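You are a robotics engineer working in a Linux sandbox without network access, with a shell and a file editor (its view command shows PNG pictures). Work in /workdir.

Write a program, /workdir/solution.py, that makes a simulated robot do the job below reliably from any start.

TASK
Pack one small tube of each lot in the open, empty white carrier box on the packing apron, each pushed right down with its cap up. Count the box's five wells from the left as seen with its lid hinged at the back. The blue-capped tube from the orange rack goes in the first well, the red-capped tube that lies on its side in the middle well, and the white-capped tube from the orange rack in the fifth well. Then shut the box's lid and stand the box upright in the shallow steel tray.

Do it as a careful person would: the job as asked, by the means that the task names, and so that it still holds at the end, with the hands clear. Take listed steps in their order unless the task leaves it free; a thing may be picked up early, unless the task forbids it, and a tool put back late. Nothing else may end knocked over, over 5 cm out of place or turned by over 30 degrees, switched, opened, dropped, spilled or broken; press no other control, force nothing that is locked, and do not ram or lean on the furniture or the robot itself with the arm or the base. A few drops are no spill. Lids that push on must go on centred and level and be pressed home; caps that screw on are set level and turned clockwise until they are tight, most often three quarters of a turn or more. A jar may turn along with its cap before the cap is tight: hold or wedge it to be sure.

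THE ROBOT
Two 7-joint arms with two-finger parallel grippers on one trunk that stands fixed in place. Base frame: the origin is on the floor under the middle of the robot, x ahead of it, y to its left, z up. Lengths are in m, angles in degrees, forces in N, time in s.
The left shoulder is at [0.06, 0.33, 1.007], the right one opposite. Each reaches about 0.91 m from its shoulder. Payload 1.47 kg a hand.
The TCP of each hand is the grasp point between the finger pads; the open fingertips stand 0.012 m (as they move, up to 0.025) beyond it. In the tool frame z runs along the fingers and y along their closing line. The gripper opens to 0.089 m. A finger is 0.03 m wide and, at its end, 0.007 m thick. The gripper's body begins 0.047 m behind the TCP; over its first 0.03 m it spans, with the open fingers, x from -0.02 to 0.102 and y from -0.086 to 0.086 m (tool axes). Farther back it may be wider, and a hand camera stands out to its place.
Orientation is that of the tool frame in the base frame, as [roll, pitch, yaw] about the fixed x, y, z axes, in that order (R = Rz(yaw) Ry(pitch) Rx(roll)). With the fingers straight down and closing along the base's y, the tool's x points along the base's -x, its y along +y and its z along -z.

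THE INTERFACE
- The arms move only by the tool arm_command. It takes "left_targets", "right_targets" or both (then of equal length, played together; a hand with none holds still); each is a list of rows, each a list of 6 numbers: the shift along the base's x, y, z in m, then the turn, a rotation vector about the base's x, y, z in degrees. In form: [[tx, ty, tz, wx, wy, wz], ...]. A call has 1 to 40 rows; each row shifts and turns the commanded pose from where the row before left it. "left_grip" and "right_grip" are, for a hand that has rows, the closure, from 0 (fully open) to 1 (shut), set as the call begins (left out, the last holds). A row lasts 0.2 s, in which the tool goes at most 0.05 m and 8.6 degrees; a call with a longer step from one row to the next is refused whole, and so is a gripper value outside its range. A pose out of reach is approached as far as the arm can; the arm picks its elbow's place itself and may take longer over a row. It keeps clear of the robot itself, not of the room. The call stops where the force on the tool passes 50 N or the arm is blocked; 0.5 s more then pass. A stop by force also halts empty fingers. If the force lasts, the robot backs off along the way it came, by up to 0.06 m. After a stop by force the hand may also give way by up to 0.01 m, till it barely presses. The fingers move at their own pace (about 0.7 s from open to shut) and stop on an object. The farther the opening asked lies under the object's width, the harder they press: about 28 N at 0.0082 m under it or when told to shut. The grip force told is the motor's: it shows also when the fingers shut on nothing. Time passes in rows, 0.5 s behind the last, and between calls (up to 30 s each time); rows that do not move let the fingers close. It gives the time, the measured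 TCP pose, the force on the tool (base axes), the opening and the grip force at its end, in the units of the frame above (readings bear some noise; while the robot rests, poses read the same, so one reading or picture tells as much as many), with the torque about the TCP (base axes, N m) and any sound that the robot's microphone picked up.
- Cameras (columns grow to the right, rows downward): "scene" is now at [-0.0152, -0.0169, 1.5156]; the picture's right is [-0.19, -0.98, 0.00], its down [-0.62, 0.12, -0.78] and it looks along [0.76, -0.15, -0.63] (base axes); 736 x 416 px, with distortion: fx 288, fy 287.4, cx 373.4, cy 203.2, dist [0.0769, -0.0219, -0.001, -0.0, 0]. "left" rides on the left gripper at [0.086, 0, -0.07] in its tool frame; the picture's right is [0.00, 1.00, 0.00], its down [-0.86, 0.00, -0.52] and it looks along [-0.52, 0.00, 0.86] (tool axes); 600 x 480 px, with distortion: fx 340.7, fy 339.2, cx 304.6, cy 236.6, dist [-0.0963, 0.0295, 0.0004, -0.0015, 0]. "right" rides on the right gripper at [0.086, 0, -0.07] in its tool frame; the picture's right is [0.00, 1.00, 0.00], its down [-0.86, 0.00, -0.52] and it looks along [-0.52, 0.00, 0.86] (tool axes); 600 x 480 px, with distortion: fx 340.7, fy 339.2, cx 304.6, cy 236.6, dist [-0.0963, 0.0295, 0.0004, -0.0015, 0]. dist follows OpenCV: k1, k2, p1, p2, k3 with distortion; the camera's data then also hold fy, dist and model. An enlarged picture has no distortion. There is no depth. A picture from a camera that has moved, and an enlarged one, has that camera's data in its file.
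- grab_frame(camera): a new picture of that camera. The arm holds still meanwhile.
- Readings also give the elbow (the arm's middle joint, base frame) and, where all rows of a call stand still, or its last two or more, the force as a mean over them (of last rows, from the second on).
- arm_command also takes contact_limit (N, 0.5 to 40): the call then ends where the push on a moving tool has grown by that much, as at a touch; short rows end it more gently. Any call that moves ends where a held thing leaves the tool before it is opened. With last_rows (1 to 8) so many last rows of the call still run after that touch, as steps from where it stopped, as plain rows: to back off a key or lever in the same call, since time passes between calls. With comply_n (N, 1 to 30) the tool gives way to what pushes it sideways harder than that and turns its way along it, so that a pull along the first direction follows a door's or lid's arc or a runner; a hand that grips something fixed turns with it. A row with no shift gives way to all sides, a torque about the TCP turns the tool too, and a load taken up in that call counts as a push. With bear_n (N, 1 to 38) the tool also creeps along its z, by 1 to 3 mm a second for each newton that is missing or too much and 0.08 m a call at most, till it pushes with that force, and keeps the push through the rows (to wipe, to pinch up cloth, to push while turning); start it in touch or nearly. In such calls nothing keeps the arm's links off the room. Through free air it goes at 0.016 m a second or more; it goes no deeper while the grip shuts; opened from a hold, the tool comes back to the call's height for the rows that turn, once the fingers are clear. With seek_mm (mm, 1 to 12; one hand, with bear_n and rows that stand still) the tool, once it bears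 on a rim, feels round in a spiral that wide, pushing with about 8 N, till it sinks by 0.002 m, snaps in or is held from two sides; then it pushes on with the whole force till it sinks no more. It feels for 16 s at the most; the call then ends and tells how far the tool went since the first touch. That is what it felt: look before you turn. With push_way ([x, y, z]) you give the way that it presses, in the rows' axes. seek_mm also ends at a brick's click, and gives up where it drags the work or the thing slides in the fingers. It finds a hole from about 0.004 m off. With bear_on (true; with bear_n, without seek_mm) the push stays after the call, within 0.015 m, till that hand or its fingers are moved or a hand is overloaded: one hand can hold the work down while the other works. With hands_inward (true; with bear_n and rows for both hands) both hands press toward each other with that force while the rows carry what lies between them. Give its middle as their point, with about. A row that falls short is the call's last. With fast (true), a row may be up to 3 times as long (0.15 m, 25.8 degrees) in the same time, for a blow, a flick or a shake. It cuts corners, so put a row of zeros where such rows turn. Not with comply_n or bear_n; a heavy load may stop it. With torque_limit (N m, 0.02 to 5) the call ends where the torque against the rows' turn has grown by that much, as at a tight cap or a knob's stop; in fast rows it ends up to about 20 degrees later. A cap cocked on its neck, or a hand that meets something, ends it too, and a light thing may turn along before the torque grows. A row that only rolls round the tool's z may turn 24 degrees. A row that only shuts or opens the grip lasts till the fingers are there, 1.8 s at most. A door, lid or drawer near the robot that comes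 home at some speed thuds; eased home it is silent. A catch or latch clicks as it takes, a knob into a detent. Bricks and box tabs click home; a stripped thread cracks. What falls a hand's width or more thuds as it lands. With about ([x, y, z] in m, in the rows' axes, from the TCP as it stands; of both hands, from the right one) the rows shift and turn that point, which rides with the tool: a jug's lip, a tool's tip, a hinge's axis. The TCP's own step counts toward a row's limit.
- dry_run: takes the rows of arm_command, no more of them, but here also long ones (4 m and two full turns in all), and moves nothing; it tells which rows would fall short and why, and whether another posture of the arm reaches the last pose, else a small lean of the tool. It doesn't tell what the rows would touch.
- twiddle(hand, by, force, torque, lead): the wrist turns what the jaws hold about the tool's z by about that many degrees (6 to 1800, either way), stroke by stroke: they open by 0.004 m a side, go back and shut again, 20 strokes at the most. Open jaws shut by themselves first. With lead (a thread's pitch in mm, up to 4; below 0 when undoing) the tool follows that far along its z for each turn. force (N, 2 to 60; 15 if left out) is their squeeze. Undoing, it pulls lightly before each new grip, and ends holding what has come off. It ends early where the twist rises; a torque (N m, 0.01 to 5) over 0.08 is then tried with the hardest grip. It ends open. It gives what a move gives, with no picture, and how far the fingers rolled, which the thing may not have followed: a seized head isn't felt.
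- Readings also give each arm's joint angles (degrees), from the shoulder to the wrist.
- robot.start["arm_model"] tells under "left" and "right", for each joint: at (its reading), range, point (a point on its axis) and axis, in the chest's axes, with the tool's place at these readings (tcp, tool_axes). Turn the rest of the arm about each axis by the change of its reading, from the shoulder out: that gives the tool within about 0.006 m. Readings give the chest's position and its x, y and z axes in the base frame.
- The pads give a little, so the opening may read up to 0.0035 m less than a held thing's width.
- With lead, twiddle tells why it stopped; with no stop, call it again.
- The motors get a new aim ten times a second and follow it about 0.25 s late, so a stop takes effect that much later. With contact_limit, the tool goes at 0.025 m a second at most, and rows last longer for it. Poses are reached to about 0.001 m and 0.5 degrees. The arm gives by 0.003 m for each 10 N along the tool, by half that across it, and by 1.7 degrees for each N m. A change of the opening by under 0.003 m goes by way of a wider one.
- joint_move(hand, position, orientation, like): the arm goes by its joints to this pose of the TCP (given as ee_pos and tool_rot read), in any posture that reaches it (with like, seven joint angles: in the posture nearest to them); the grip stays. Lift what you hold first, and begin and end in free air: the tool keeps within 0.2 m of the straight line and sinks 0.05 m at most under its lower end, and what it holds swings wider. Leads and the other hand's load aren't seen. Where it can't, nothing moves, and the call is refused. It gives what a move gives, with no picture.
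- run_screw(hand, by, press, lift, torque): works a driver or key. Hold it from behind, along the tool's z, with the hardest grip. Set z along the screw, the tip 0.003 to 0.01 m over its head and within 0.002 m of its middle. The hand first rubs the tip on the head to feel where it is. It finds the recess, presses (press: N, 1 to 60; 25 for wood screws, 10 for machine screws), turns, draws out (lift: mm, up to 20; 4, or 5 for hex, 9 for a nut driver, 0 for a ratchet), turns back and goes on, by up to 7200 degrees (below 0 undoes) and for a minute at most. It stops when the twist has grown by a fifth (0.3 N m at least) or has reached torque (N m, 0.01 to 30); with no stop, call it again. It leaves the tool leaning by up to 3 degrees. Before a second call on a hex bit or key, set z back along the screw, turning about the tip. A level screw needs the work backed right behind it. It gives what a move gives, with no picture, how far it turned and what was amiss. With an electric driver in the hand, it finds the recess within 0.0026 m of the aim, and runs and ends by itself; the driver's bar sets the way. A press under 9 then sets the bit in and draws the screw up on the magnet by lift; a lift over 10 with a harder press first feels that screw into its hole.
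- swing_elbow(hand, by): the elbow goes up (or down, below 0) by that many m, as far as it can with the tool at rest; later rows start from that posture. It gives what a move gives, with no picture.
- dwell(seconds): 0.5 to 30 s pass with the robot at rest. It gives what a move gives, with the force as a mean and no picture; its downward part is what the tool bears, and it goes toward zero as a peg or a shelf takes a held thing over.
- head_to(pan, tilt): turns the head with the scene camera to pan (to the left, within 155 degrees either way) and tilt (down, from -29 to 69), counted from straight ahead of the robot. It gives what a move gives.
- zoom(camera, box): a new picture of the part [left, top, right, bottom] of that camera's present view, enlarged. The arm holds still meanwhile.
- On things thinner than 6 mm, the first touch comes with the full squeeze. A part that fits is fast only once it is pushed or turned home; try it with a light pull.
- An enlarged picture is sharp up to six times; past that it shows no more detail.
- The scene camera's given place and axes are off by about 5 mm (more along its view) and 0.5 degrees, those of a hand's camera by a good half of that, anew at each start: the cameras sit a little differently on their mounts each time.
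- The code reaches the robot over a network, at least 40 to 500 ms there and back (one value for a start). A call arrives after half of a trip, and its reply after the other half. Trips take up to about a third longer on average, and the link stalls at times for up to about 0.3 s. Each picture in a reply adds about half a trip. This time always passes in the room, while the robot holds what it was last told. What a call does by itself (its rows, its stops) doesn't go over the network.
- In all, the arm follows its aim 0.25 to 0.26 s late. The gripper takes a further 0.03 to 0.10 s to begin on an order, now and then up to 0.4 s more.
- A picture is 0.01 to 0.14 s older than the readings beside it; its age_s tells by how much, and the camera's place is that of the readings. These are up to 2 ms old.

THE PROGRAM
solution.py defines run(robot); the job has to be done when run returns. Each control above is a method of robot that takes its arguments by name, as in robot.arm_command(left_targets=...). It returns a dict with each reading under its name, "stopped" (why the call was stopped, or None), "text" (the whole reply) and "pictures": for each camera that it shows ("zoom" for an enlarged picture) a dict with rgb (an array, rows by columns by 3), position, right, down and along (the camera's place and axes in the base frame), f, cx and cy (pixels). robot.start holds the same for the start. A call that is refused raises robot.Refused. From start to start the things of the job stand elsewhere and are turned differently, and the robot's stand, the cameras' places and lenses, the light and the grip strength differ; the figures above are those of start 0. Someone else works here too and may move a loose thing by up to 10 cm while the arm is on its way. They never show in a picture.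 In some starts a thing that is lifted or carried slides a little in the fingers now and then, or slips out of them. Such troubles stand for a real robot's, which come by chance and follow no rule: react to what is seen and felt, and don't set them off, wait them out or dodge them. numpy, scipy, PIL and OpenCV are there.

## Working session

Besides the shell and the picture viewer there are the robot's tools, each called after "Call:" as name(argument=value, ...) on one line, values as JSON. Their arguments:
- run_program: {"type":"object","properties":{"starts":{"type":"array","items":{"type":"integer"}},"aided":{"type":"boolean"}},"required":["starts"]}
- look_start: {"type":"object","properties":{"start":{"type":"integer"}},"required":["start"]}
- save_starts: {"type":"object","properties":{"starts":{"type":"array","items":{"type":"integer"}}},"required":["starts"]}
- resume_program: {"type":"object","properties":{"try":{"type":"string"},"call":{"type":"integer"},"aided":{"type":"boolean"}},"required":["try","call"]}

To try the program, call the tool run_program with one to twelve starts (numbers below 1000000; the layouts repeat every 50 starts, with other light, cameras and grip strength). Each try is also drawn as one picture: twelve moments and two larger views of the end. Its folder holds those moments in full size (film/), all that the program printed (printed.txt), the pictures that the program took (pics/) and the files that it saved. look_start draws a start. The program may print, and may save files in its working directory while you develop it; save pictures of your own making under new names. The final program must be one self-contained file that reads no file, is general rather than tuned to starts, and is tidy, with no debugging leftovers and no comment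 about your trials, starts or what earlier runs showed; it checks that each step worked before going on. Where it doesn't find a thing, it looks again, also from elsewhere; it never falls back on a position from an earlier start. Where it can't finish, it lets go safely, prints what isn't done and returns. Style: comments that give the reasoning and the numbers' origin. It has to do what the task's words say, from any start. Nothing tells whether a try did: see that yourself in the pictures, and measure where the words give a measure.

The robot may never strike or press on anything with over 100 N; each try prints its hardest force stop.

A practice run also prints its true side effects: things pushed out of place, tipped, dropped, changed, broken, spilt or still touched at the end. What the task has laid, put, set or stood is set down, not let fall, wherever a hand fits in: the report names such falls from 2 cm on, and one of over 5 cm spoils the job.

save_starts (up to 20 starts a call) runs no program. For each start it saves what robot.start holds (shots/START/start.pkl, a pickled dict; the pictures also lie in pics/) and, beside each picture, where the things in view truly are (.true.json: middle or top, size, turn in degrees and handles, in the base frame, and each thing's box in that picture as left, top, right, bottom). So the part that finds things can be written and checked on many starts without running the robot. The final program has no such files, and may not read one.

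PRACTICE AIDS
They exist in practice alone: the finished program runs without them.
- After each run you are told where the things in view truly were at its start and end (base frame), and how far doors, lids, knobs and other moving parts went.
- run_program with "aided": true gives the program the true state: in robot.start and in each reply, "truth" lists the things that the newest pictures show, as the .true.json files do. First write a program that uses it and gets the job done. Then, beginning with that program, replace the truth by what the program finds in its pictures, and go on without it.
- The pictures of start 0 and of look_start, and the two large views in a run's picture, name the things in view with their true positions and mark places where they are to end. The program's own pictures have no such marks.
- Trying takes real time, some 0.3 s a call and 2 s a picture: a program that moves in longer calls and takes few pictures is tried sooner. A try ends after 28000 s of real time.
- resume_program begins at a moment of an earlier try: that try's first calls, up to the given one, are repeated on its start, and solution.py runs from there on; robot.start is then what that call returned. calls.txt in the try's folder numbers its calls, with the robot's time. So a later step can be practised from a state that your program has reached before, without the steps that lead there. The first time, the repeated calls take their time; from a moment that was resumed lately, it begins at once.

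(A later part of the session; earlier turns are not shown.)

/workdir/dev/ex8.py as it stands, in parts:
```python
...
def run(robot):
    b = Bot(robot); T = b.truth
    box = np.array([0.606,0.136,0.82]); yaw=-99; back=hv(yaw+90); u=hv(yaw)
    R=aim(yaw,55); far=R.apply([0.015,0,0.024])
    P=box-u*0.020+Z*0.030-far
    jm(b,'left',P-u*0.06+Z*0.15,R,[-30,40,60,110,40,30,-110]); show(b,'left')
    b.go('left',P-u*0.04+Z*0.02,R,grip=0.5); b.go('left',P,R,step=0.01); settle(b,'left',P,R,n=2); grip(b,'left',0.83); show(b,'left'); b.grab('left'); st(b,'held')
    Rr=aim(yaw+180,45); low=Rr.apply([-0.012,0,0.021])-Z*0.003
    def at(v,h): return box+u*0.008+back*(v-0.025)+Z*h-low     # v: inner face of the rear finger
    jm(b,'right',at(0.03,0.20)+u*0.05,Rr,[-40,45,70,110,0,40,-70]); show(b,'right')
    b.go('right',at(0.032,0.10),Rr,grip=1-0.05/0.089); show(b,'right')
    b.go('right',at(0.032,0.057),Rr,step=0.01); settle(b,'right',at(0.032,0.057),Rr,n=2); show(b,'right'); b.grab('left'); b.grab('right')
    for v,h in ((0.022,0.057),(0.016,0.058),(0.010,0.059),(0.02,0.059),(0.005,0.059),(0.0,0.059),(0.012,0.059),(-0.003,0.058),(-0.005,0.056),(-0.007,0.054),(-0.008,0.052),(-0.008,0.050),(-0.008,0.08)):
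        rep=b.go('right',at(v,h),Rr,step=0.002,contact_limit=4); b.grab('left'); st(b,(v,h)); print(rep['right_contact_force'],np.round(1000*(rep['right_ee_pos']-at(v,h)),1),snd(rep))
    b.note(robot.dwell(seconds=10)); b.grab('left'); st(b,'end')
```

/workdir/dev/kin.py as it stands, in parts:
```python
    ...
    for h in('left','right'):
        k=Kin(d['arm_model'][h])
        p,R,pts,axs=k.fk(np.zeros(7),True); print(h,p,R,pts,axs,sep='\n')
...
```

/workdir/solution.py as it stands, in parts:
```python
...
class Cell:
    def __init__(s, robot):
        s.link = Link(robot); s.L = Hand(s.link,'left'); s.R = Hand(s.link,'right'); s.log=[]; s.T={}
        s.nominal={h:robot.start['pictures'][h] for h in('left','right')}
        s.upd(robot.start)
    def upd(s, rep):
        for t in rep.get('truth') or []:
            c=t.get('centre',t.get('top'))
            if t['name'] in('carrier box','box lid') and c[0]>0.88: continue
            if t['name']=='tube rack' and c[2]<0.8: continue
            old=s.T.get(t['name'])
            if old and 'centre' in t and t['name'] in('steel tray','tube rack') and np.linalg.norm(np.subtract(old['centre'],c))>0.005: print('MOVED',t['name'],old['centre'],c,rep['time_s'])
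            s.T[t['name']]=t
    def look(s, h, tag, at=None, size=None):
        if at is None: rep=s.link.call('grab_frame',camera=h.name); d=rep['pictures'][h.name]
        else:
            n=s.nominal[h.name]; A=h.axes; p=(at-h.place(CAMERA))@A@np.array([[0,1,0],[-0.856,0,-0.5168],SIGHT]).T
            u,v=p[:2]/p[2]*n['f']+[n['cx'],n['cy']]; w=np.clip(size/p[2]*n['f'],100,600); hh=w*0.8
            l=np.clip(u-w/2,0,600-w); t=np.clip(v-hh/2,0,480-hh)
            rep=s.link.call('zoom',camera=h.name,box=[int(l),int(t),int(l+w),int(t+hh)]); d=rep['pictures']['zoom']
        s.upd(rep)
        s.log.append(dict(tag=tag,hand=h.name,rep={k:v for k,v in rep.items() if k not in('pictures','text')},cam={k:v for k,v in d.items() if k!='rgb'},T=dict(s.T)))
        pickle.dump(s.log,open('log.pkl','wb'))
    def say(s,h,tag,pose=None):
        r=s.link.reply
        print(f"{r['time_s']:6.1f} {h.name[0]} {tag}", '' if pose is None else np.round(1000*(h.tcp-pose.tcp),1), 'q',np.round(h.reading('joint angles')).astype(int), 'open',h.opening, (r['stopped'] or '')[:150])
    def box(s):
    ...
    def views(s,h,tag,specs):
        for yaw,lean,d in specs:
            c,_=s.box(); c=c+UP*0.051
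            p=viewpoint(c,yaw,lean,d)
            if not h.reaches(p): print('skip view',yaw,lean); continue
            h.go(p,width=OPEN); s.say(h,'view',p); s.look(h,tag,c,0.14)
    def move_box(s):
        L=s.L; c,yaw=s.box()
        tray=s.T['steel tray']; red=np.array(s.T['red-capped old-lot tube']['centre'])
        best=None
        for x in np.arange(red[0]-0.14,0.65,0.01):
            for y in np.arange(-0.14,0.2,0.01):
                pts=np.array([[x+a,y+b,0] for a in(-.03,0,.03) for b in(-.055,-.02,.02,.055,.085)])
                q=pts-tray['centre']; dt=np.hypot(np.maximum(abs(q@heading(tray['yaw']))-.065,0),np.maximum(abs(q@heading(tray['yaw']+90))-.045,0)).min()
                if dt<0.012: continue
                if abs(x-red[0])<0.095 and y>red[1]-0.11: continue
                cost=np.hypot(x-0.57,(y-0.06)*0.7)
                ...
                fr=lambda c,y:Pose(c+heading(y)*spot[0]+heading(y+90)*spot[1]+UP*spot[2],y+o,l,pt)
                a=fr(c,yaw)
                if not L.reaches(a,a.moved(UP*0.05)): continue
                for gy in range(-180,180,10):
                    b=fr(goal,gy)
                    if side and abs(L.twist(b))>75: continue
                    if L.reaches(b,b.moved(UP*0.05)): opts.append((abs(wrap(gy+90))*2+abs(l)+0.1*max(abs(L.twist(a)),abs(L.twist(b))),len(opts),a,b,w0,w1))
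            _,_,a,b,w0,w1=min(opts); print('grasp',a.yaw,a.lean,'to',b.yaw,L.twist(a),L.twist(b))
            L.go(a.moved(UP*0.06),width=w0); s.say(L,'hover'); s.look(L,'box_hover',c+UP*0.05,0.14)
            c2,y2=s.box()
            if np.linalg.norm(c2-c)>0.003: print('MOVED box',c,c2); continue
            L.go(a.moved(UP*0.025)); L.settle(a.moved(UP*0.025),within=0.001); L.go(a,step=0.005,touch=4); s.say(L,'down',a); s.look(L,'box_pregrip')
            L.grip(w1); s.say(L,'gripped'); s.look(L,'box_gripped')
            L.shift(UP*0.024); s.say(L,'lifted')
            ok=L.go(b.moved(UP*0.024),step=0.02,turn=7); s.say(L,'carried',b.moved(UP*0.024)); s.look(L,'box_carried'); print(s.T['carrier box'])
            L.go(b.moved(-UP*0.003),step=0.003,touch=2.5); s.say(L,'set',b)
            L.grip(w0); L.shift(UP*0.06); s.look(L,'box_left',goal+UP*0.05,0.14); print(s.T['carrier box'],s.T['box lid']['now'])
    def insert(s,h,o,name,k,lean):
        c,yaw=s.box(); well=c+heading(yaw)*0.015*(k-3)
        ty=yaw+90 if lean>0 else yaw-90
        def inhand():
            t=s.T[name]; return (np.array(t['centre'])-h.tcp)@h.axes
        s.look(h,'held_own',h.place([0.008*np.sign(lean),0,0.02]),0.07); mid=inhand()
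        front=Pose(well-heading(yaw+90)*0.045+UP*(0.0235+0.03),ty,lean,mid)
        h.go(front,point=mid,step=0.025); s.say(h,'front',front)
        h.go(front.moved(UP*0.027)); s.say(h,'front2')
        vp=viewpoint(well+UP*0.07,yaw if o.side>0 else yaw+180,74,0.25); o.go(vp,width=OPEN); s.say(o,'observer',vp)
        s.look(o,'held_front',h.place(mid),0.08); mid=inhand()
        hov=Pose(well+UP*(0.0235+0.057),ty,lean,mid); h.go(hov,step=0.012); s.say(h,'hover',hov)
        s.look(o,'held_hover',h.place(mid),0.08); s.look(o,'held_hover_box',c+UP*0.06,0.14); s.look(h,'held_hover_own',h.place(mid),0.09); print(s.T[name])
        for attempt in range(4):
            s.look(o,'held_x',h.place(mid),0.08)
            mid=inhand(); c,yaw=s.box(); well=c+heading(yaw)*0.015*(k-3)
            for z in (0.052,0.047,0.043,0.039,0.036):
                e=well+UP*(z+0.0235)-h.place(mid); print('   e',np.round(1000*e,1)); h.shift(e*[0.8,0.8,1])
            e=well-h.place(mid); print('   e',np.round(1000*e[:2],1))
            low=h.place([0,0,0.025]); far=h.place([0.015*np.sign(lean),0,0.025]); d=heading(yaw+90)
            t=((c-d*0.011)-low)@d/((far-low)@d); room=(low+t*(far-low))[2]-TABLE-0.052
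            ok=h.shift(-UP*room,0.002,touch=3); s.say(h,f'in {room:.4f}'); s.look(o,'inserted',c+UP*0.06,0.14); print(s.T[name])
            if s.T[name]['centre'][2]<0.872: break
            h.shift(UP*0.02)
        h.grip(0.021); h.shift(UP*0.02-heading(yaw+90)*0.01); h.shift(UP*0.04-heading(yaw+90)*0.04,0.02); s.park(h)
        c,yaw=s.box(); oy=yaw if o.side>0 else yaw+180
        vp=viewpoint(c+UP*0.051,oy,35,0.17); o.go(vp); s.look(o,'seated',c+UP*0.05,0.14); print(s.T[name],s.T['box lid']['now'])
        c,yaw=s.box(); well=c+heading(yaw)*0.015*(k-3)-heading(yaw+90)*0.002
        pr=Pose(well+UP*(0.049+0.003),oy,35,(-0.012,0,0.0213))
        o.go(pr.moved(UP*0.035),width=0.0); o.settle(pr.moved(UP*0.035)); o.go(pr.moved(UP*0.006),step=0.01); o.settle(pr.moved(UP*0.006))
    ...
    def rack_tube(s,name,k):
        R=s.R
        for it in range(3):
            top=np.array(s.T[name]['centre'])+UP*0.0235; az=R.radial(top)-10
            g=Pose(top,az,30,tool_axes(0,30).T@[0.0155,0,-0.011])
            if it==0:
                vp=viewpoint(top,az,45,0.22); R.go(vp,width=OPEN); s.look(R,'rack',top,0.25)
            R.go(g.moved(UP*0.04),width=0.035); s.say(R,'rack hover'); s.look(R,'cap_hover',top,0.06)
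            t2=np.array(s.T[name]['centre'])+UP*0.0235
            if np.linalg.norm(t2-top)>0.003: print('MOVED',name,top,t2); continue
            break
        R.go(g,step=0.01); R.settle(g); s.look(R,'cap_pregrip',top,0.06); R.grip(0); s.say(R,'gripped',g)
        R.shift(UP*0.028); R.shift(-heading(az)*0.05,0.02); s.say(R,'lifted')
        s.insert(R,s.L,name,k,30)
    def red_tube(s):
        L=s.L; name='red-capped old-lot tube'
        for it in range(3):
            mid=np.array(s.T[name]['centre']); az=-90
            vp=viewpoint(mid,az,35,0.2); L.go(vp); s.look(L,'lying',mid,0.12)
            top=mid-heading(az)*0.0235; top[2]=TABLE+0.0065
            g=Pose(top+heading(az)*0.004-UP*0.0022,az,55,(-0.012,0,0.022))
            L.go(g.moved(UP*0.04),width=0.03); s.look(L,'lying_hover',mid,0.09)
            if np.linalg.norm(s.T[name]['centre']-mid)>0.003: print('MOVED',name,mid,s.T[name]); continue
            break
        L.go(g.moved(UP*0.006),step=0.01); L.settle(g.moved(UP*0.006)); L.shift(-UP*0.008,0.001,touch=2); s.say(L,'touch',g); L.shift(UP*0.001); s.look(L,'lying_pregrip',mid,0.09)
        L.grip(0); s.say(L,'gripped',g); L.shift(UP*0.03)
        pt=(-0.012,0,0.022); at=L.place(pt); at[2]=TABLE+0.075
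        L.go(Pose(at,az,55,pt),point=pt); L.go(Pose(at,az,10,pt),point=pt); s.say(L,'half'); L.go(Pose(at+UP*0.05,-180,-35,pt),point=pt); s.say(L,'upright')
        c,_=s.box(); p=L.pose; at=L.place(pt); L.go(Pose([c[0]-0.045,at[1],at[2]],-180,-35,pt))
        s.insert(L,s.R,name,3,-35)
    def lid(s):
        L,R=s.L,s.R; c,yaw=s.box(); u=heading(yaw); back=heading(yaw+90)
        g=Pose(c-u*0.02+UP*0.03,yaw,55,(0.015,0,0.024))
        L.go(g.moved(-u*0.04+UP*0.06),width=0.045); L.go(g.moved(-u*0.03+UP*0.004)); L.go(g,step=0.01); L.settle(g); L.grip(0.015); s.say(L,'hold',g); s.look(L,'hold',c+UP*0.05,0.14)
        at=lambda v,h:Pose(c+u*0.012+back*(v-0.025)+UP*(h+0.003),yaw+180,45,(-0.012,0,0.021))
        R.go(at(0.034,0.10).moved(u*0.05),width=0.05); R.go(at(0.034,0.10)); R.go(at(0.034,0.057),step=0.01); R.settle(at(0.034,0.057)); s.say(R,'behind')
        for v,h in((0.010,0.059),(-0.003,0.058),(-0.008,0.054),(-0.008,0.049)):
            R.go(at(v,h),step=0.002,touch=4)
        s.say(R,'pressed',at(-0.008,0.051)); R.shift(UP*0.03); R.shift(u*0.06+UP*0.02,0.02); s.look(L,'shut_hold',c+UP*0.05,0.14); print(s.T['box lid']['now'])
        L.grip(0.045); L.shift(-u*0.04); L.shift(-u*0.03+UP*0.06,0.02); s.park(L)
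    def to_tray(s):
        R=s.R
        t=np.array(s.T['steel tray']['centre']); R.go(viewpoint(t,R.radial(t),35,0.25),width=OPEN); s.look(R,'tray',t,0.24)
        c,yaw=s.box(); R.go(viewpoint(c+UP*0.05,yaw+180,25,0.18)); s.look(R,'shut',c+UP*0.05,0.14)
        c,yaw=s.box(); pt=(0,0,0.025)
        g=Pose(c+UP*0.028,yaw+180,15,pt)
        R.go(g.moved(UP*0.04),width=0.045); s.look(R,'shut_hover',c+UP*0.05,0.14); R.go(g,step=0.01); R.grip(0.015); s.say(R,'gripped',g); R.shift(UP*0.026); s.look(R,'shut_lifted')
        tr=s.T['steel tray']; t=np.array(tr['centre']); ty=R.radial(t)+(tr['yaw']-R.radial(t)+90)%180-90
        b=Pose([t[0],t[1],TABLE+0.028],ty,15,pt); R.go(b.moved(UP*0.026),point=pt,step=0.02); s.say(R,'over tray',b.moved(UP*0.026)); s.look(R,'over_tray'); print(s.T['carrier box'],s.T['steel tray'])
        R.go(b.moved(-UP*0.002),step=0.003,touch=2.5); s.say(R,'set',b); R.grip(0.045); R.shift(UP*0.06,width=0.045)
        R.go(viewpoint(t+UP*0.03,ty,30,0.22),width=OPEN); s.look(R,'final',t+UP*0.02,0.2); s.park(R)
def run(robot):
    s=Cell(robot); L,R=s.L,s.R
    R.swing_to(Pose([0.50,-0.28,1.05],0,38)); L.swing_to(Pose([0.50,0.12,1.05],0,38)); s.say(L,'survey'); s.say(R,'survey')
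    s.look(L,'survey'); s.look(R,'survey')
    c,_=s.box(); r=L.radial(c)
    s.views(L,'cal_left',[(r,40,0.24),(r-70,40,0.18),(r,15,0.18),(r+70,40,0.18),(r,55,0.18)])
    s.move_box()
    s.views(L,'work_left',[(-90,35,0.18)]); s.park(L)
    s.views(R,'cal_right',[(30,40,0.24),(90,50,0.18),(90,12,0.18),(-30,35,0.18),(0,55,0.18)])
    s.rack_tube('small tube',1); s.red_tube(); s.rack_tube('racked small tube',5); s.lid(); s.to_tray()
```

```bash
cd /workdir && cat > src/a_motion.py <<'EOF'
import cv2
import numpy as np
from scipy.optimize import least_squares
from scipy.sparse import coo_matrix
from scipy.sparse.csgraph import dijkstra
from scipy.spatial.transform import Rotation

UP = np.array([0.0, 0.0, 1.0])
TCP = np.zeros(3)
OPEN = 0.089
CAMERA = np.array([0.086, 0.0, -0.07])
SIGHT = np.array([-0.5168, 0.0, 0.856])
SHOULDER = {"left": np.array([0.06, 0.33, 1.007]), "right": np.array([0.06, -0.33, 1.007])}


class Trouble(Exception):
    pass


def wrap(angle):
    return (angle + 180.0) % 360.0 - 180.0


def heading(yaw):
    return np.array([np.cos(np.radians(yaw)), np.sin(np.radians(yaw)), 0.0])


def bearing(v):
    return np.degrees(np.arctan2(v[..., 1], v[..., 0]))


def turned(yaw):
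    return np.column_stack([heading(yaw), heading(yaw + 90), UP])


def unit(v):
    return v / np.linalg.norm(v, axis=-1, keepdims=True)


def lattice(*ranges, step):
    ticks = [np.linspace(a, b, int(np.ceil(abs(b - a) / step)) + 1) for a, b in ranges]
    return np.stack(np.meshgrid(*ticks, indexing="ij"), -1).reshape(-1, len(ranges))


def tool_axes(yaw, lean, roll=180.0):
    return Rotation.from_euler("xyz", [roll, -lean, yaw], degrees=True).as_matrix()


def hand_shape(width):
    half = width / 2
    tip = np.sqrt(0.055 ** 2 - (half - 0.009) ** 2) - 0.030
    parts = [((-0.014, 0.014), (half, half + 0.007), (tip - 0.006, tip - 0.001)),
             ((-0.015, 0.015), (half, half + 0.0125), (-0.02, tip - 0.006)),
             ((-0.02, 0.02), (half, half + 0.03), (-0.047, -0.02)),
             ((-0.02, 0.02), (0.0, half + 0.042), (-0.077, -0.047)),
             ((0.02, 0.102), (0.0, 0.035), (-0.077, -0.047)),
             ((-0.038, 0.1), (0.0, 0.06), (-0.17, -0.09)),
             ((-0.045, 0.045), (0.0, 0.045), (-0.29, -0.17))]
    points = np.vstack([lattice(*part, step=0.022) for part in parts])
    return np.vstack([points, points * [1, -1, 1]])


class Pose:
    def __init__(self, at, yaw, lean, point=TCP):
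        self.yaw, self.lean = float(yaw), float(lean)
        self.axes = tool_axes(yaw, lean)
        self.tcp = np.asarray(at, float) - self.axes @ np.asarray(point, float)

    def moved(self, by):
        return Pose(self.tcp + by, self.yaw, self.lean)

    def place(self, point):
        return self.tcp + np.asarray(point) @ self.axes.T


def viewpoint(target, yaw, lean, distance):
    return Pose(target, yaw, lean, CAMERA + SIGHT * distance)


class Block:
    def __init__(self, foot, yaw, size):
        self.foot, self.axes, self.size = foot, turned(yaw), np.array(size)

    def gap(self, points):
        outside = np.abs((points - self.foot) @ self.axes) - self.size * [0.5, 0.5, 1.0]
        return np.linalg.norm(np.maximum(outside, 0), axis=-1)


def clearance(points, blocks):
    return np.min([block.gap(points).min(-1, initial=1.0) for block in blocks], axis=0)


class Link:
    def __init__(self, robot):
        self.robot, self.reply = robot, robot.start

    def call(self, control, **arguments):
        try:
            reply = getattr(self.robot, control)(**arguments)
        except self.robot.Refused as refusal:
            raise Trouble(f"{control} was refused: {refusal}") from None
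        if "left_ee_pos" in reply:
            self.reply = reply
        return reply


class Hand:
    def __init__(self, link, name):
        self.link, self.name = link, name
        self.side = 1 if name == "left" else -1
        self.mount = np.zeros(6)
        self.holds = None

    def reading(self, key):
        return self.link.reply[f"{self.name}_{key}"]

    @property
    def tcp(self):
        return np.array(self.reading("ee_pos"), float)

    @property
    def axes(self):
        return Rotation.from_euler("xyz", self.reading("tool_rot"), degrees=True).as_matrix()

    @property
    def pose(self):
        _, pitch, yaw = self.reading("tool_rot")
        return Pose(self.tcp, yaw, -pitch)

    @property
    def opening(self):
        return self.reading("opening")

    def place(self, point):
        return self.tcp + np.asarray(point) @ self.axes.T

    def radial(self, at):
        return bearing(at - SHOULDER[self.name])

    def twist(self, pose):
        return wrap(pose.yaw - self.radial(pose.tcp))

    def swing(self, start, end):
        return self.twist(end) - self.twist(start) + wrap(self.radial(end.tcp) - self.radial(start.tcp))

    def slack(self, tcp, axes):
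        arm = tcp - 0.247 * axes[:, 2] - SHOULDER[self.name]
        along = arm @ axes[:, 2]
        across = np.linalg.norm(arm - along[..., None] * axes[:, 2], axis=-1) - 0.076
        return 0.648 - np.hypot(along, across)

    def reaches(self, *poses):
        return all(self.slack(p.tcp, p.axes) > 0.012 and abs(self.twist(p)) < 162 for p in poses)

    def send(self, rows, width=None, touch=None):
        for k in range(0, len(rows), 40):
            call = {f"{self.name}_targets": np.array(rows[k:k + 40], float).tolist()}
            if width is not None:
                call[f"{self.name}_grip"] = float(np.clip(1 - width / OPEN, 0, 1))
            if touch is not None:
                call["contact_limit"] = touch
            stop = self.link.call("arm_command", **call)["stopped"] or ""
            if self.holds is not None and ("left the tool" in stop or self.opening < self.holds - 0.0045):
                self.holds = None
                raise Trouble(f"the {self.name} hand lost what it held")
            if stop and (touch is None or "as was asked" not in stop):
                raise Trouble(f"the {self.name} arm was stopped: {stop}")
            if stop:
                return True
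        return False

    def grasp(self, thickness, squeeze):
        self.send([np.zeros(6)], max(0.0, thickness - squeeze))
        if not thickness - 0.0036 < self.opening < thickness + 0.002:
            raise Trouble(f"the {self.name} fingers stopped at {self.opening:.4f} m, not {thickness} m")
        self.holds = self.opening

    def release(self, width):
        self.holds = None
        self.send([np.zeros(6)], width)

    def shift(self, by, step=0.01, touch=None, width=None):
        n = max(1, int(np.ceil(np.linalg.norm(by) / step)))
        return self.send([np.r_[by, 0, 0, 0] / n] * n, width, touch)

    def go(self, *poses, step=0.035, turn=8.0, point=TCP, width=None, touch=None):
        rows, start, tcp, axes = [], self.pose, self.tcp, self.axes
        roll = wrap(self.reading("tool_rot")[0] - 180)
        a = self.place(point)
        for end in poses:
            swing, b = self.swing(start, end), end.place(point)
            angle = np.hypot(swing, end.lean - start.lean) + abs(roll)
            sweep = np.linalg.norm(b - a) + np.radians(angle) * np.linalg.norm(point)
            n = max(1, int(np.ceil(max(np.linalg.norm(b - a) / step, angle / turn, sweep / 0.048))))
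            for s in np.arange(1, n + 1) / n:
                new = tool_axes(start.yaw + s * swing, start.lean + s * (end.lean - start.lean), 180 + (1 - s) * roll)
                at = a + s * (b - a) - new @ point
                rows.append(np.r_[at - tcp, Rotation.from_matrix(new @ axes.T).as_rotvec(degrees=True)])
                tcp, axes = at, new
            start, a, roll = end, b, 0.0
        touched = self.send(rows, width, touch)
        if not touched and np.linalg.norm(self.tcp - tcp) > 0.015:
            raise Trouble(f"the {self.name} hand did not get where it was sent")
        return touched

    def settle(self, pose, point=TCP, within=0.0008):
        for _ in range(4):
            miss = pose.place(point) - self.place(point)
            turn = Rotation.from_matrix(pose.axes @ self.axes.T).as_rotvec()
            if np.linalg.norm(turn) < np.radians(0.8):
                turn = np.zeros(3)
                if np.linalg.norm(miss) < within:
                    return
            self.send([0.7 * np.r_[miss - np.cross(turn, self.axes @ point), np.degrees(turn)]])

    def swing_to(self, pose):
        like = [-self.side * self.radial(pose.tcp) - 45, 35, 55, 110, 0, 45, self.side * self.twist(pose)]
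        self.link.call("joint_move", hand=self.name, position=pose.tcp.tolist(),
                       orientation=[180.0, -pose.lean, float(wrap(pose.yaw))], like=[float(q) for q in like])


def route(hand, goal, load, levels, blocks, table, edge):
    start, point, cell = hand.pose, load.mean(0), 0.018
    a, b = start.place(point), goal.place(point)
    swing, tilt = hand.swing(start, goal), goal.lean - start.lean
    stages = np.linspace(0, 1, int(np.hypot(swing, tilt) / 13) + 2)
    turns = [(start.yaw + s * swing, start.lean + s * tilt) for s in stages]
    low, high = np.minimum(a, b) - 0.16, np.maximum(a, b) + [0.06, 0.16, 0]
    xs, ys = (a[k] + cell * np.arange(int((low[k] - a[k]) / cell), int((high[k] - a[k]) / cell) + 1) for k in (0, 1))
    shape = np.vstack([load, hand_shape(hand.opening)])
    places = np.zeros((len(turns), len(levels), len(xs), len(ys), 3))
    places[..., 0], places[..., 1] = xs[:, None], ys
    toll = np.zeros(places.shape[:-1])
    for i, (yaw, lean) in enumerate(turns):
        axes = tool_axes(yaw, lean)
        offsets = (shape - point) @ axes.T
        for j, level in enumerate(levels):
            at = places[i, j]
            at[..., 2] = table + max(level - offsets[:len(load), 2].min(), 0.008 - offsets[:, 2].min())
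            gap = clearance(at[:, :, None] + offsets[at[0, 0, 2] + offsets[:, 2] < table + 0.1], blocks)
            tcp = at - axes @ point
            strained = (hand.slack(tcp, axes) < 0.012) | (np.abs(wrap(yaw - hand.radial(tcp))) > 166)
            toll[i, j] = (1 + 4 * j + 6 * np.clip(1 - gap / 0.02, 0, 1) + 1000 * (gap < 0.005) + 1000 * strained
                          + 30 * np.clip(1 - (at[..., 0] - edge) / 0.07, 0, None) ** 2)
    index = np.arange(toll.size).reshape(toll.shape)
    moves = [(i, 0, k, m) for i in (0, 1) for k in (-1, 0, 1) for m in (-1, 0, 1) if i or k or m]
    moves += [(0, 1, 0, 0), (0, -1, 0, 0)]
    links = []
    for move in moves:
        here = tuple(slice(max(0, -d), n - max(0, d)) for d, n in zip(move, toll.shape))
        there = tuple(slice(max(0, d), n - max(0, -d)) for d, n in zip(move, toll.shape))
        links.append([((toll[here] + toll[there]) * np.linalg.norm(move)).ravel(), index[here].ravel(), index[there].ravel()])
    cost, tail, head = (np.concatenate(column) for column in zip(*links))
    first, last = (index[i].ravel()[np.linalg.norm(places[i] - p, axis=-1).argmin()] for i, p in ((0, a), (-1, b)))
    _, before = dijkstra(coo_matrix((cost, (tail, head)), (toll.size,) * 2).tocsr(), indices=first, return_predecessors=True)
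    way = [last]
    while way[-1] != first:
        way.append(before[way[-1]])
    if (toll.ravel()[way[1:-1]] > 1000).any():
        raise Trouble("there is no clear way to carry it")
    nodes = [np.unravel_index(node, toll.shape) for node in reversed(way[1:])]
    return [Pose(places[node], *turns[node[0]], point) for node in nodes] + [goal]
EOF
cat > src/c_things.py <<'EOF'


class Box:
    LENGTH, WIDTH, HEIGHT = 0.080, 0.022, 0.051

    def __init__(self, foot, yaw, lid=120.0):
        self.foot, self.yaw, self.lid = np.array(foot, float), float(wrap(yaw)), lid
        self.axes = turned(yaw)
        self.along, self.back = self.axes[:, 0], self.axes[:, 1]

    def place(self, points):
        return self.foot + np.asarray(points) @ self.axes.T

    def well(self, number, height=0.0):
        return self.place([0.015 * (number - 3), 0, height])

    def blocks(self):
        body = Block(self.foot, self.yaw, (self.LENGTH, self.WIDTH, self.HEIGHT))
        return [body] if self.lid < 5 else [body, Block(self.place([0, 0.017, 0]), self.yaw, (self.LENGTH, 0.012, 0.075))]

    def shape(self):
        return np.vstack([block.foot + lattice(*[(-h * s, 0.5 * s if h else s) for s, h in zip(block.size, (0.5, 0.5, 0))], step=0.02) @ self.axes.T
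                          for block in self.blocks()])


class Tube:
    LENGTH, CAP, CAP_LENGTH, BODY = 0.047, 0.013, 0.009, 0.0103

    def __init__(self, top, axis):
        self.top, self.axis = np.array(top, float), unit(np.array(axis, float))
        self.middle, self.bottom = self.top + self.axis * self.LENGTH / 2, self.top + self.axis * self.LENGTH
        self.lies = abs(self.axis[2]) < 0.5

    def blocks(self):
        if self.lies:
            return [Block(self.middle - UP * self.CAP / 2, bearing(self.axis), (self.LENGTH, self.CAP, self.CAP))]
        return [Block(self.bottom, 0, (self.CAP, self.CAP, self.LENGTH))]

    def shape(self):
        across = np.linalg.svd(self.axis[None])[2][1:] * self.BODY / 2
        return np.array([p + a for p in np.linspace(self.top, self.bottom, 4) for a in np.vstack([across, -across])])


class Flat:
    def __init__(self, foot, yaw):
        self.foot, self.yaw = np.array(foot, float), float(yaw)

    def place(self, points):
        return self.foot + np.asarray(points) @ turned(self.yaw).T

    def blocks(self):
        return [Block(self.foot, self.yaw, self.SIZE)]


class Tray(Flat):
    SIZE = (0.130, 0.090, 0.016)


class Rack(Flat):
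    SIZE = (0.136, 0.058, 0.022)
EOF
cat > dev/aided2.py <<'EOF'

import pickle
NAMES={'blue':'small tube','red':'red-capped old-lot tube','white':'racked small tube'}
WELLS={'blue':1,'red':3,'white':5}
class Job:
    def __init__(s, robot):
        s.link=Link(robot); s.left=Hand(s.link,'left'); s.right=Hand(s.link,'right'); s.log=[]; s.T={}
        s.nominal={h:robot.start['pictures'][h] for h in('left','right')}
        s.table=0.82; s.tubes={}; s.packed=[]; s.held=None
    def upd(s, rep):
        for t in rep.get('truth') or []:
            c=t.get('centre',t.get('top'))
            if t['name'] in('carrier box','box lid') and c[0]>0.88: continue
            if t['name']=='tube rack' and c[2]<0.8: continue
            old=s.T.get(t['name'])
            if old and 'size' in t and 'centre' in t and t['name']!=s.held and np.linalg.norm(np.subtract(old['centre'],c))>0.004:
                print('   MOVED',t['name'],old['centre'],old['yaw'],'->',c,t['yaw'],t['tilt'],'L',s.left.tcp,'R',s.right.tcp)
            s.T[t['name']]=t
        T=s.T; foot=lambda t:np.r_[t['centre'][:2],s.table]
        if 'carrier box' in T: s.box=Box(foot(T['carrier box']),T['carrier box']['yaw'],T['box lid']['now'])
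        if 'steel tray' in T: s.tray=Tray(foot(T['steel tray']),T['steel tray']['yaw'])
        if 'tube rack' in T:
            s.rack=Rack(foot(T['tube rack']),T['tube rack']['yaw'])
            if not hasattr(s,'edge'): s.edge=s.rack.foot[0]-0.323
        for c,n in NAMES.items():
            if n in T:
                t=T[n]; ax=heading(t['yaw']-90) if t['tilt']>45 else -UP
                s.tubes[c]=Tube(t['centre']-ax*0.0235,ax)
    def look(s, h, tag, at=None, size=None):
        if at is None: rep=s.link.call('grab_frame',camera=h.name); d=rep['pictures'][h.name]
        else:
            n=s.nominal[h.name]; A=h.axes; p=(at-h.place(CAMERA))@A@np.array([[0,1,0],[-0.856,0,-0.5168],SIGHT]).T
            u,v=p[:2]/p[2]*n['f']+[n['cx'],n['cy']]; w=np.clip(size/p[2]*n['f'],100,600); hh=w*0.8
            l=np.clip(u-w/2,0,600-w); t=np.clip(v-hh/2,0,480-hh)
            rep=s.link.call('zoom',camera=h.name,box=[int(l),int(t),int(l+w),int(t+hh)]); d=rep['pictures']['zoom']
        s.upd(rep)
        s.log.append(dict(tag=tag,hand=h.name,rep={k:v for k,v in s.link.reply.items() if k not in('pictures','text','truth','arm_model')},cam={k:v for k,v in d.items() if k!='rgb'},T=dict(s.T),held=s.held))
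        pickle.dump(s.log,open('log.pkl','wb'))
    def say(s,h,tag,pose=None):
        r=s.link.reply
        print(f"{r['time_s']:6.1f} {h.name[0]} {tag}", '' if pose is None else np.round(1000*(h.tcp-pose.tcp),1), 'q',np.round(h.reading('joint angles')).astype(int), 'ez',h.reading('elbow')[2],'open',h.opening, (r['stopped'] or '')[:60])
    def tr(s,n):
        t=s.T[NAMES.get(n,n)]; return f"{n}: {t['centre']} yaw {t['yaw']} tilt {t['tilt']}"
    def blocks(s,*skip):
        things=dict(box=s.box,tray=s.tray,rack=s.rack,**{c:t for c,t in s.tubes.items() if c not in s.packed})
        return [b for n,t in things.items() if n not in skip for b in t.blocks()]
    def park(s,h):
        if h.tcp[2]<0.98: h.shift(UP*(0.99-h.tcp[2]),0.03)
        h.swing_to(Pose([0.50,h.side*0.38,1.05],0,35))
    def survey(s):
        s.right.swing_to(Pose([0.57,-0.27,1.09],0,42)); s.left.swing_to(Pose([0.57,0.11,1.09],0,42)); s.say(s.left,'survey'); s.say(s.right,'survey')
        s.look(s.left,'survey'); s.look(s.right,'survey')
    def views(s,h,tag,specs):
        for yaw,lean,d in specs:
            c=s.box.foot+UP*0.051
            p=viewpoint(c,yaw,lean,d)
            if not h.reaches(p): print('skip view',yaw,lean); continue
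            h.go(p,width=OPEN); s.look(h,tag,c,0.15)
    def carry(s,h,goal,thing,levels,blocks):
        load=(thing.shape()-h.tcp)@h.axes
        way=route(h,goal,load,levels,blocks,s.table,s.edge)
        print('   way',[tuple(np.round(1000*(p.place(load.mean(0))-[0,0,0.82])).astype(int).tolist())+(round(p.yaw),) for p in way[::4]])
        n=len(way)
        for part in (way[:n//2],way[n//2:]):
            if not part: continue
            h.go(*part,point=load.mean(0),step=0.02,turn=7); s.look(h,'carry')
            t=s.T[s.held]; print('   in hand',np.round(1000*(t['centre']-h.tcp)@h.axes,1),t['tilt'],t['yaw'],h.opening)
    def lying_grasp(s,t):
        return Pose(np.r_[(t.top+t.axis*0.0068)[:2],s.table+0.0038],bearing(t.axis),60,(-0.012,0,0.022))
    def suits(s,box):
        if box.foot[0]<s.edge+0.07 or clearance(box.shape(),s.blocks('box'))<0.02: return False
        if 'red' not in s.packed and s.tubes['red'].lies and clearance(s.lying_grasp(s.tubes['red']).place(hand_shape(0.03)),box.blocks())<0.012: return False
        return (s.right.reaches(Pose(box.well(1,0.10),box.yaw+90,30),Pose(box.well(3,0.07),box.yaw+180,15))
                and s.left.reaches(Pose(box.well(3,0.10),box.yaw-90,-30),Pose(box.well(3,0.09),box.yaw,35)))
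    def box_grasps(s,box):
        ends=[(Pose(box.place([0,-0.004,0.034]),box.yaw+o,l,(0,0,0.013)),OPEN,0.080,abs(l)) for o in(90,-90) for l in(0,12,-12,25)]
        pinch=[(Pose(box.place([0.02*e,0,0.03]),box.yaw+90+90*e,55,(0.015,0,0.024)),0.045,0.022,55) for e in(-1,1)]
        return ends+pinch
    def stage(s):
        L=s.left
        for it in range(5):
            if abs(wrap(s.box.yaw+90))<8 and s.suits(s.box) and s.box.foot[0]<0.64 and -0.1<s.box.foot[1]<0.12: return
            spots=lattice((s.edge+0.08,0.64),(-0.1,0.16),step=0.012)
            spots=spots[np.argsort(np.hypot(spots[:,0]-0.585,(spots[:,1]-0.04)*0.7))]
            goal=next(b for b in (Box(np.r_[p,s.table],-90) for p in spots) if s.suits(b) and s.suits(Box(b.foot+[0.005,0,0],-90))); print('goal',goal.foot)
            opts=[]
            for k,(a,w,th,cost) in enumerate(s.box_grasps(s.box)):
                if not L.reaches(a,a.moved(UP*0.06)) or clearance(a.place(hand_shape(w)),s.blocks('box'))<0.006: continue
                for off in range(-180,180,10):
                    b=s.box_grasps(Box(goal.foot,goal.yaw+off))[k][0]
                    if th<0.05 and abs(L.twist(b))>75: continue
                    if L.reaches(b,b.moved(UP*0.06)): opts.append((abs(off)*2+cost+0.1*max(abs(L.twist(a)),abs(L.twist(b))),len(opts),a,b,w,th))
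            _,_,a,b,w,th=min(opts); print('grasp',a.yaw,a.lean,'to',b.yaw,L.twist(a),L.twist(b))
            was=s.box; L.go(a.moved(UP*0.06),width=w); s.look(L,'box_hover',was.foot+UP*0.05,0.15)
            if np.linalg.norm(s.box.foot-was.foot)>0.003: continue
            L.go(a.moved(UP*0.025)); L.settle(a.moved(UP*0.025),within=0.001); L.go(a,step=0.005,touch=4); s.look(L,'box_pregrip')
            L.grasp(th,0.006); s.held='carrier box'; s.say(L,'gripped',a)
            held=Box(s.box.foot+UP*0.007,s.box.yaw); L.shift(UP*0.007)
            s.carry(L,b.moved(UP*0.007),held,(0.007,0.026,0.06),s.blocks('box'))
            t=L.go(b.moved(-UP*0.004),step=0.002,touch=2.5); s.say(L,f'set {t}',b)
            L.release(w); L.shift(UP*0.06); s.look(L,'box_left',goal.foot+UP*0.05,0.15); s.held=None; print(s.tr('carrier box'),s.box.lid)
    def insert(s,h,o,c,lean,tube):
        k=WELLS[c]; name=NAMES[c]; box=s.box
        def inhand(): return (np.array(s.T[name]['centre'])-h.tcp)@h.axes
        s.look(h,'held_own',tube.middle,0.07); mid=(tube.middle-h.tcp)@h.axes; print('   in hand',np.round(1000*mid,1),np.round(1000*inhand(),1),s.T[name]['tilt'])
        ty=lambda b:b.yaw+90*np.sign(lean)
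        gate=Pose(box.well(k,0.061+0.0235)-box.back*0.012,ty(box),lean,mid)
        s.carry(h,gate,tube,(0.031,0.061,0.09),s.blocks(c)); s.say(h,'gate',gate)
        box=s.box; oy=box.yaw if o.side>0 else box.yaw+180
        vp=viewpoint(box.well(k,0.065),oy,76,0.25); o.go(vp.moved(UP*0.05-heading(oy)*0.05),vp,width=OPEN); s.say(o,'observer',vp)
        s.look(o,'held_gate_box',box.foot+UP*0.06,0.15); s.look(o,'held_gate',h.place(mid),0.08); mid=inhand(); box=s.box
        hov=Pose(box.well(k,0.057+0.0235),ty(box),lean,mid); h.go(hov,step=0.012); h.settle(hov,mid,0.001)
        s.look(h,'held_hover_own',h.place(mid),0.11); print(s.tr(c))
        for attempt in range(4):
            s.look(o,'held_hover',h.place(mid)-UP*0.01,0.09)
            mid=inhand(); box=s.box; es=[]
            for z in (0.052,0.047,0.043,0.039,0.036):
                e=box.well(k,z+0.0235)-h.place(mid); es.append(np.round(1000*e[:2],1).tolist()); h.shift(e*[0.8,0.8,1])
            e=box.well(k)-h.place(mid); print('   e',es,np.round(1000*e[:2],1))
            low=h.place([-0.015*np.sign(lean),0,0.025]); far=h.place([0.015*np.sign(lean),0,0.025]); d=box.back
            t=((box.foot-d*0.011)-low)@d/((far-low)@d); room=(low+t*(far-low))[2]-s.table-0.052
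            hit=h.shift(-UP*room,0.002,touch=3); s.say(h,f'in {room:.4f} {hit}'); s.look(o,'inserted',box.foot+UP*0.06,0.12); print(s.tr(c),s.tr('carrier box'))
            if s.T[name]['centre'][2]<0.874: break
            h.shift(UP*0.02)
        else: raise Trouble('no insertion')
        h.release(0.021); h.shift(UP*0.02-box.back*0.01); h.shift(UP*0.04-box.back*0.04,0.02); s.park(h); s.packed.append(c)
        vp=viewpoint(box.foot+UP*0.051,oy,35,0.17); o.go(vp); s.look(o,'seated',box.foot+UP*0.05,0.15); print(s.tr(c),s.box.lid); s.held=None
        box=s.box; pr=Pose(box.well(k,0.052)-box.back*0.002,oy,35,(-0.012,0,0.022))
        o.go(pr.moved(UP*0.035),width=0.0); o.settle(pr.moved(UP*0.035)); o.go(pr.moved(UP*0.005),step=0.005,touch=4); o.settle(pr.moved(UP*0.005))
        t=o.shift(-UP*0.009,0.001,touch=3); s.say(o,f'pressed {t}',pr); print('   F',o.reading('contact_force')); o.shift(UP*0.05)
        o.go(vp,width=OPEN); s.look(o,'seated',box.foot+UP*0.05,0.15); print(s.tr(c),s.box.lid,s.tr('carrier box')); s.park(o)
    def rack_tube(s,c):
        R=s.right
        for it in range(3):
            top=s.tubes[c].top; az=R.radial(top)-8
            g=Pose(top,az,30,(0.008,0,0.0165))
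            R.go(viewpoint(top,az,42,0.22),width=OPEN); s.look(R,'rack',top,0.25)
            R.go(g.moved(UP*0.04),width=0.035); s.look(R,'cap_hover',top,0.07)
            if np.linalg.norm(s.tubes[c].top-top)<0.003: break
        R.go(g,step=0.01); R.settle(g); s.look(R,'cap_pregrip',top,0.07); R.grasp(0.013,0.013); s.held=NAMES[c]; s.say(R,'gripped',g)
        p0=R.tcp; R.shift(UP*0.029)
        s.insert(R,s.left,c,30,Tube(top+R.tcp-p0,-UP))
    def red_tube(s):
        L=s.left; c='red'
        for it in range(3):
            t=s.tubes[c]; g=s.lying_grasp(t)
            L.go(viewpoint(t.middle,g.yaw,35,0.22),width=OPEN); s.look(L,'lying',t.middle,0.14)
            L.go(g.moved(UP*0.04),width=0.03); s.look(L,'lying_hover',t.middle,0.10)
            if np.linalg.norm(s.tubes[c].top-t.top)<0.003: break
            L.shift(UP*0.06,0.03); s.stage()
        L.go(g.moved(UP*0.005),step=0.01); L.settle(g.moved(UP*0.005)); h=L.shift(-UP*0.008,0.001,touch=2); s.say(L,f'touch {h}',g); print('   F',L.reading('contact_force')); L.shift(UP*0.0012); s.look(L,'lying_pregrip',t.middle,0.09)
        L.grasp(0.013,0.013); s.held=NAMES[c]; s.say(L,'gripped',g); print('   F',L.reading('contact_force')); p0=L.tcp; L.shift(UP*0.03)
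        s.insert(L,s.right,c,-30,Tube(t.top+L.tcp-p0,t.axis))
    def lid(s):
        L,R=s.left,s.right; box=s.box; u=box.along
        g=Pose(box.place([-0.02,0,0.03]),box.yaw,55,(0.015,0,0.024))
        L.go(g.moved(-u*0.04+UP*0.06),width=0.045); s.look(L,'hold_hover',box.foot+UP*0.05,0.15); L.go(g.moved(-u*0.03+UP*0.004)); L.go(g,step=0.01); L.settle(g); L.grasp(0.022,0.006); s.say(L,'hold',g); s.look(L,'hold',box.foot+UP*0.05,0.15)
        at=lambda v,h:Pose(box.place([0.012,v-0.025,h+0.003]),box.yaw+180,45,(-0.012,0,0.021))
        R.go(at(0.034,0.11).moved(u*0.06),at(0.034,0.10),width=0.05); R.go(at(0.034,0.057),step=0.01); R.settle(at(0.034,0.057)); s.say(R,'behind')
        for v,h in((0.010,0.059),(-0.003,0.058),(-0.008,0.054),(-0.008,0.048)):
            t=R.go(at(v,h),step=0.002,touch=4); s.say(R,f'lid {v} {h} {t}',at(v,h))
        R.shift(UP*0.03); R.shift(u*0.06+UP*0.02,0.02); s.look(L,'shut_hold',box.foot+UP*0.05,0.15); print('lid',s.box.lid)
        L.release(0.045); L.shift(-u*0.04); L.shift(-u*0.03+UP*0.06,0.02); s.park(L)
    def to_tray(s):
        R=s.right
        t=s.tray.foot; R.go(viewpoint(t,R.radial(t),35,0.27),width=OPEN); s.look(R,'tray',t,0.3)
        box=s.box; R.go(viewpoint(box.foot+UP*0.05,0,60,0.2)); s.look(R,'shut_front',box.foot+UP*0.04,0.15)
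        R.go(viewpoint(box.foot+UP*0.05,box.yaw+180,25,0.18)); s.look(R,'shut',box.foot+UP*0.05,0.15)
        box=s.box; pt=(0,0,0.025)
        g=Pose(box.foot+UP*0.028,box.yaw+180,15,pt)
        R.go(g.moved(UP*0.04),width=0.045); s.look(R,'shut_hover',box.foot+UP*0.05,0.15); R.go(g,step=0.01); R.grasp(0.022,0.006); s.held='carrier box'; s.say(R,'gripped',g); p0=R.tcp; R.shift(UP*0.007)
        t=s.tray.foot; ty=R.radial(t)+(s.tray.yaw-R.radial(t)+90)%180-90
        b=Pose(t+UP*0.028,ty,15,pt); s.carry(R,b.moved(UP*0.026),Box(box.foot+R.tcp-p0,box.yaw,0),(0.007,0.026,0.06),s.blocks('box')); s.say(R,'over tray',b.moved(UP*0.026)); print(s.tr('carrier box'),s.tr('steel tray'))
        h=R.go(b.moved(-UP*0.003),step=0.002,touch=2.5); s.say(R,f'set {h}',b); R.release(0.04); R.shift(UP*0.06)
        R.go(viewpoint(t+UP*0.03,ty,30,0.24),width=OPEN); s.look(R,'final',t+UP*0.02,0.22); print(s.tr('carrier box')); s.park(R)
def run(robot):
    s=Job(robot); L,R=s.left,s.right
    try:
        s.survey(); s.park(R)
        r=L.radial(s.box.foot)
        s.views(L,'cal_left',[(r,40,0.24),(r-70,40,0.18),(r,15,0.18),(r+70,40,0.18),(r,55,0.18)])
        s.stage(); s.park(L)
        s.views(R,'cal_right',[(30,40,0.24),(90,50,0.18),(90,12,0.18),(-30,35,0.18),(0,55,0.18)])
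        s.rack_tube('blue'); s.red_tube(); s.rack_tube('white'); s.lid(); s.to_tray()
    except Trouble as t:
        print('TROUBLE',t); s.say(L,'x'); s.say(R,'x')
        for h in (L,R): s.look(h,'trouble')
        for h in (L,R): h.holds=None; s.park(h)
        s.survey()
        for c in list(NAMES)+['carrier box']: print(s.tr(c))
        for c,t in s.tubes.items():
            if c not in s.packed and t.top[2]>0.8:
                p=viewpoint(t.middle,R.radial(t.middle),38,0.22)
                if R.reaches(p): s.park(L); R.go(p,width=OPEN); s.look(R,'after_'+c,t.middle,0.14)
EOF
cat src/a_motion.py src/b_picture.py src/c_things.py dev/aided2.py > solution.py && python3 -m pyflakes solution.py 2>/dev/null; python3 - <<'EOF'
import sys; sys.path.insert(0,'/workdir')
import time, numpy as np, solution as S
class L: reply={'left_ee_pos':[0.653,0.043,0.865],'left_tool_rot':[180,-60,-90],'left_opening':0.0125}
h=S.Hand(L,'left')
box=S.Box([0.55,0.04,0.82],-90); tube=S.Tube([0.653,0.0265,0.856],[0,-1,0])
load=(tube.shape()-h.tcp)@h.axes; mid=load.mean(0)
g=S.Pose(box.well(3,0.0845)-box.back*0.012,-180,-30,mid)
t=time.time(); way=S.route(h,g,load,(0.031,0.061,0.09),box.blocks()+S.Rack([0.77,-0.16,0.82],-90).blocks(),0.82,0.447); print(time.time()-t,len(S.hand_shape(0.013)))
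for p in way: print(np.round(p.place(mid),3),round(p.yaw),round(p.lean))
EOF
```

```text
0.5087087154388428 932
[0.653 0.003 0.856] -90 60
[0.653 0.003 0.86 ] -99 51
[0.653 0.003 0.863] -108 42
[0.635 0.003 0.866] -117 33
[ 0.617 -0.015  0.869] -126 24
[ 0.599 -0.033  0.871] -135 15
[ 0.581 -0.051  0.873] -144 6
[ 0.563 -0.051  0.874] -153 -3
[ 0.545 -0.051  0.875] -162 -12
[ 0.527 -0.033  0.875] -171 -21
[ 0.509 -0.015  0.874] -180 -30
[0.509 0.003 0.874] -180 -30
[0.509 0.021 0.874] -180 -30
[0.527 0.039 0.874] -180 -30
[0.527 0.039 0.904] -180 -30
[0.538 0.04  0.904] -180 -30
```

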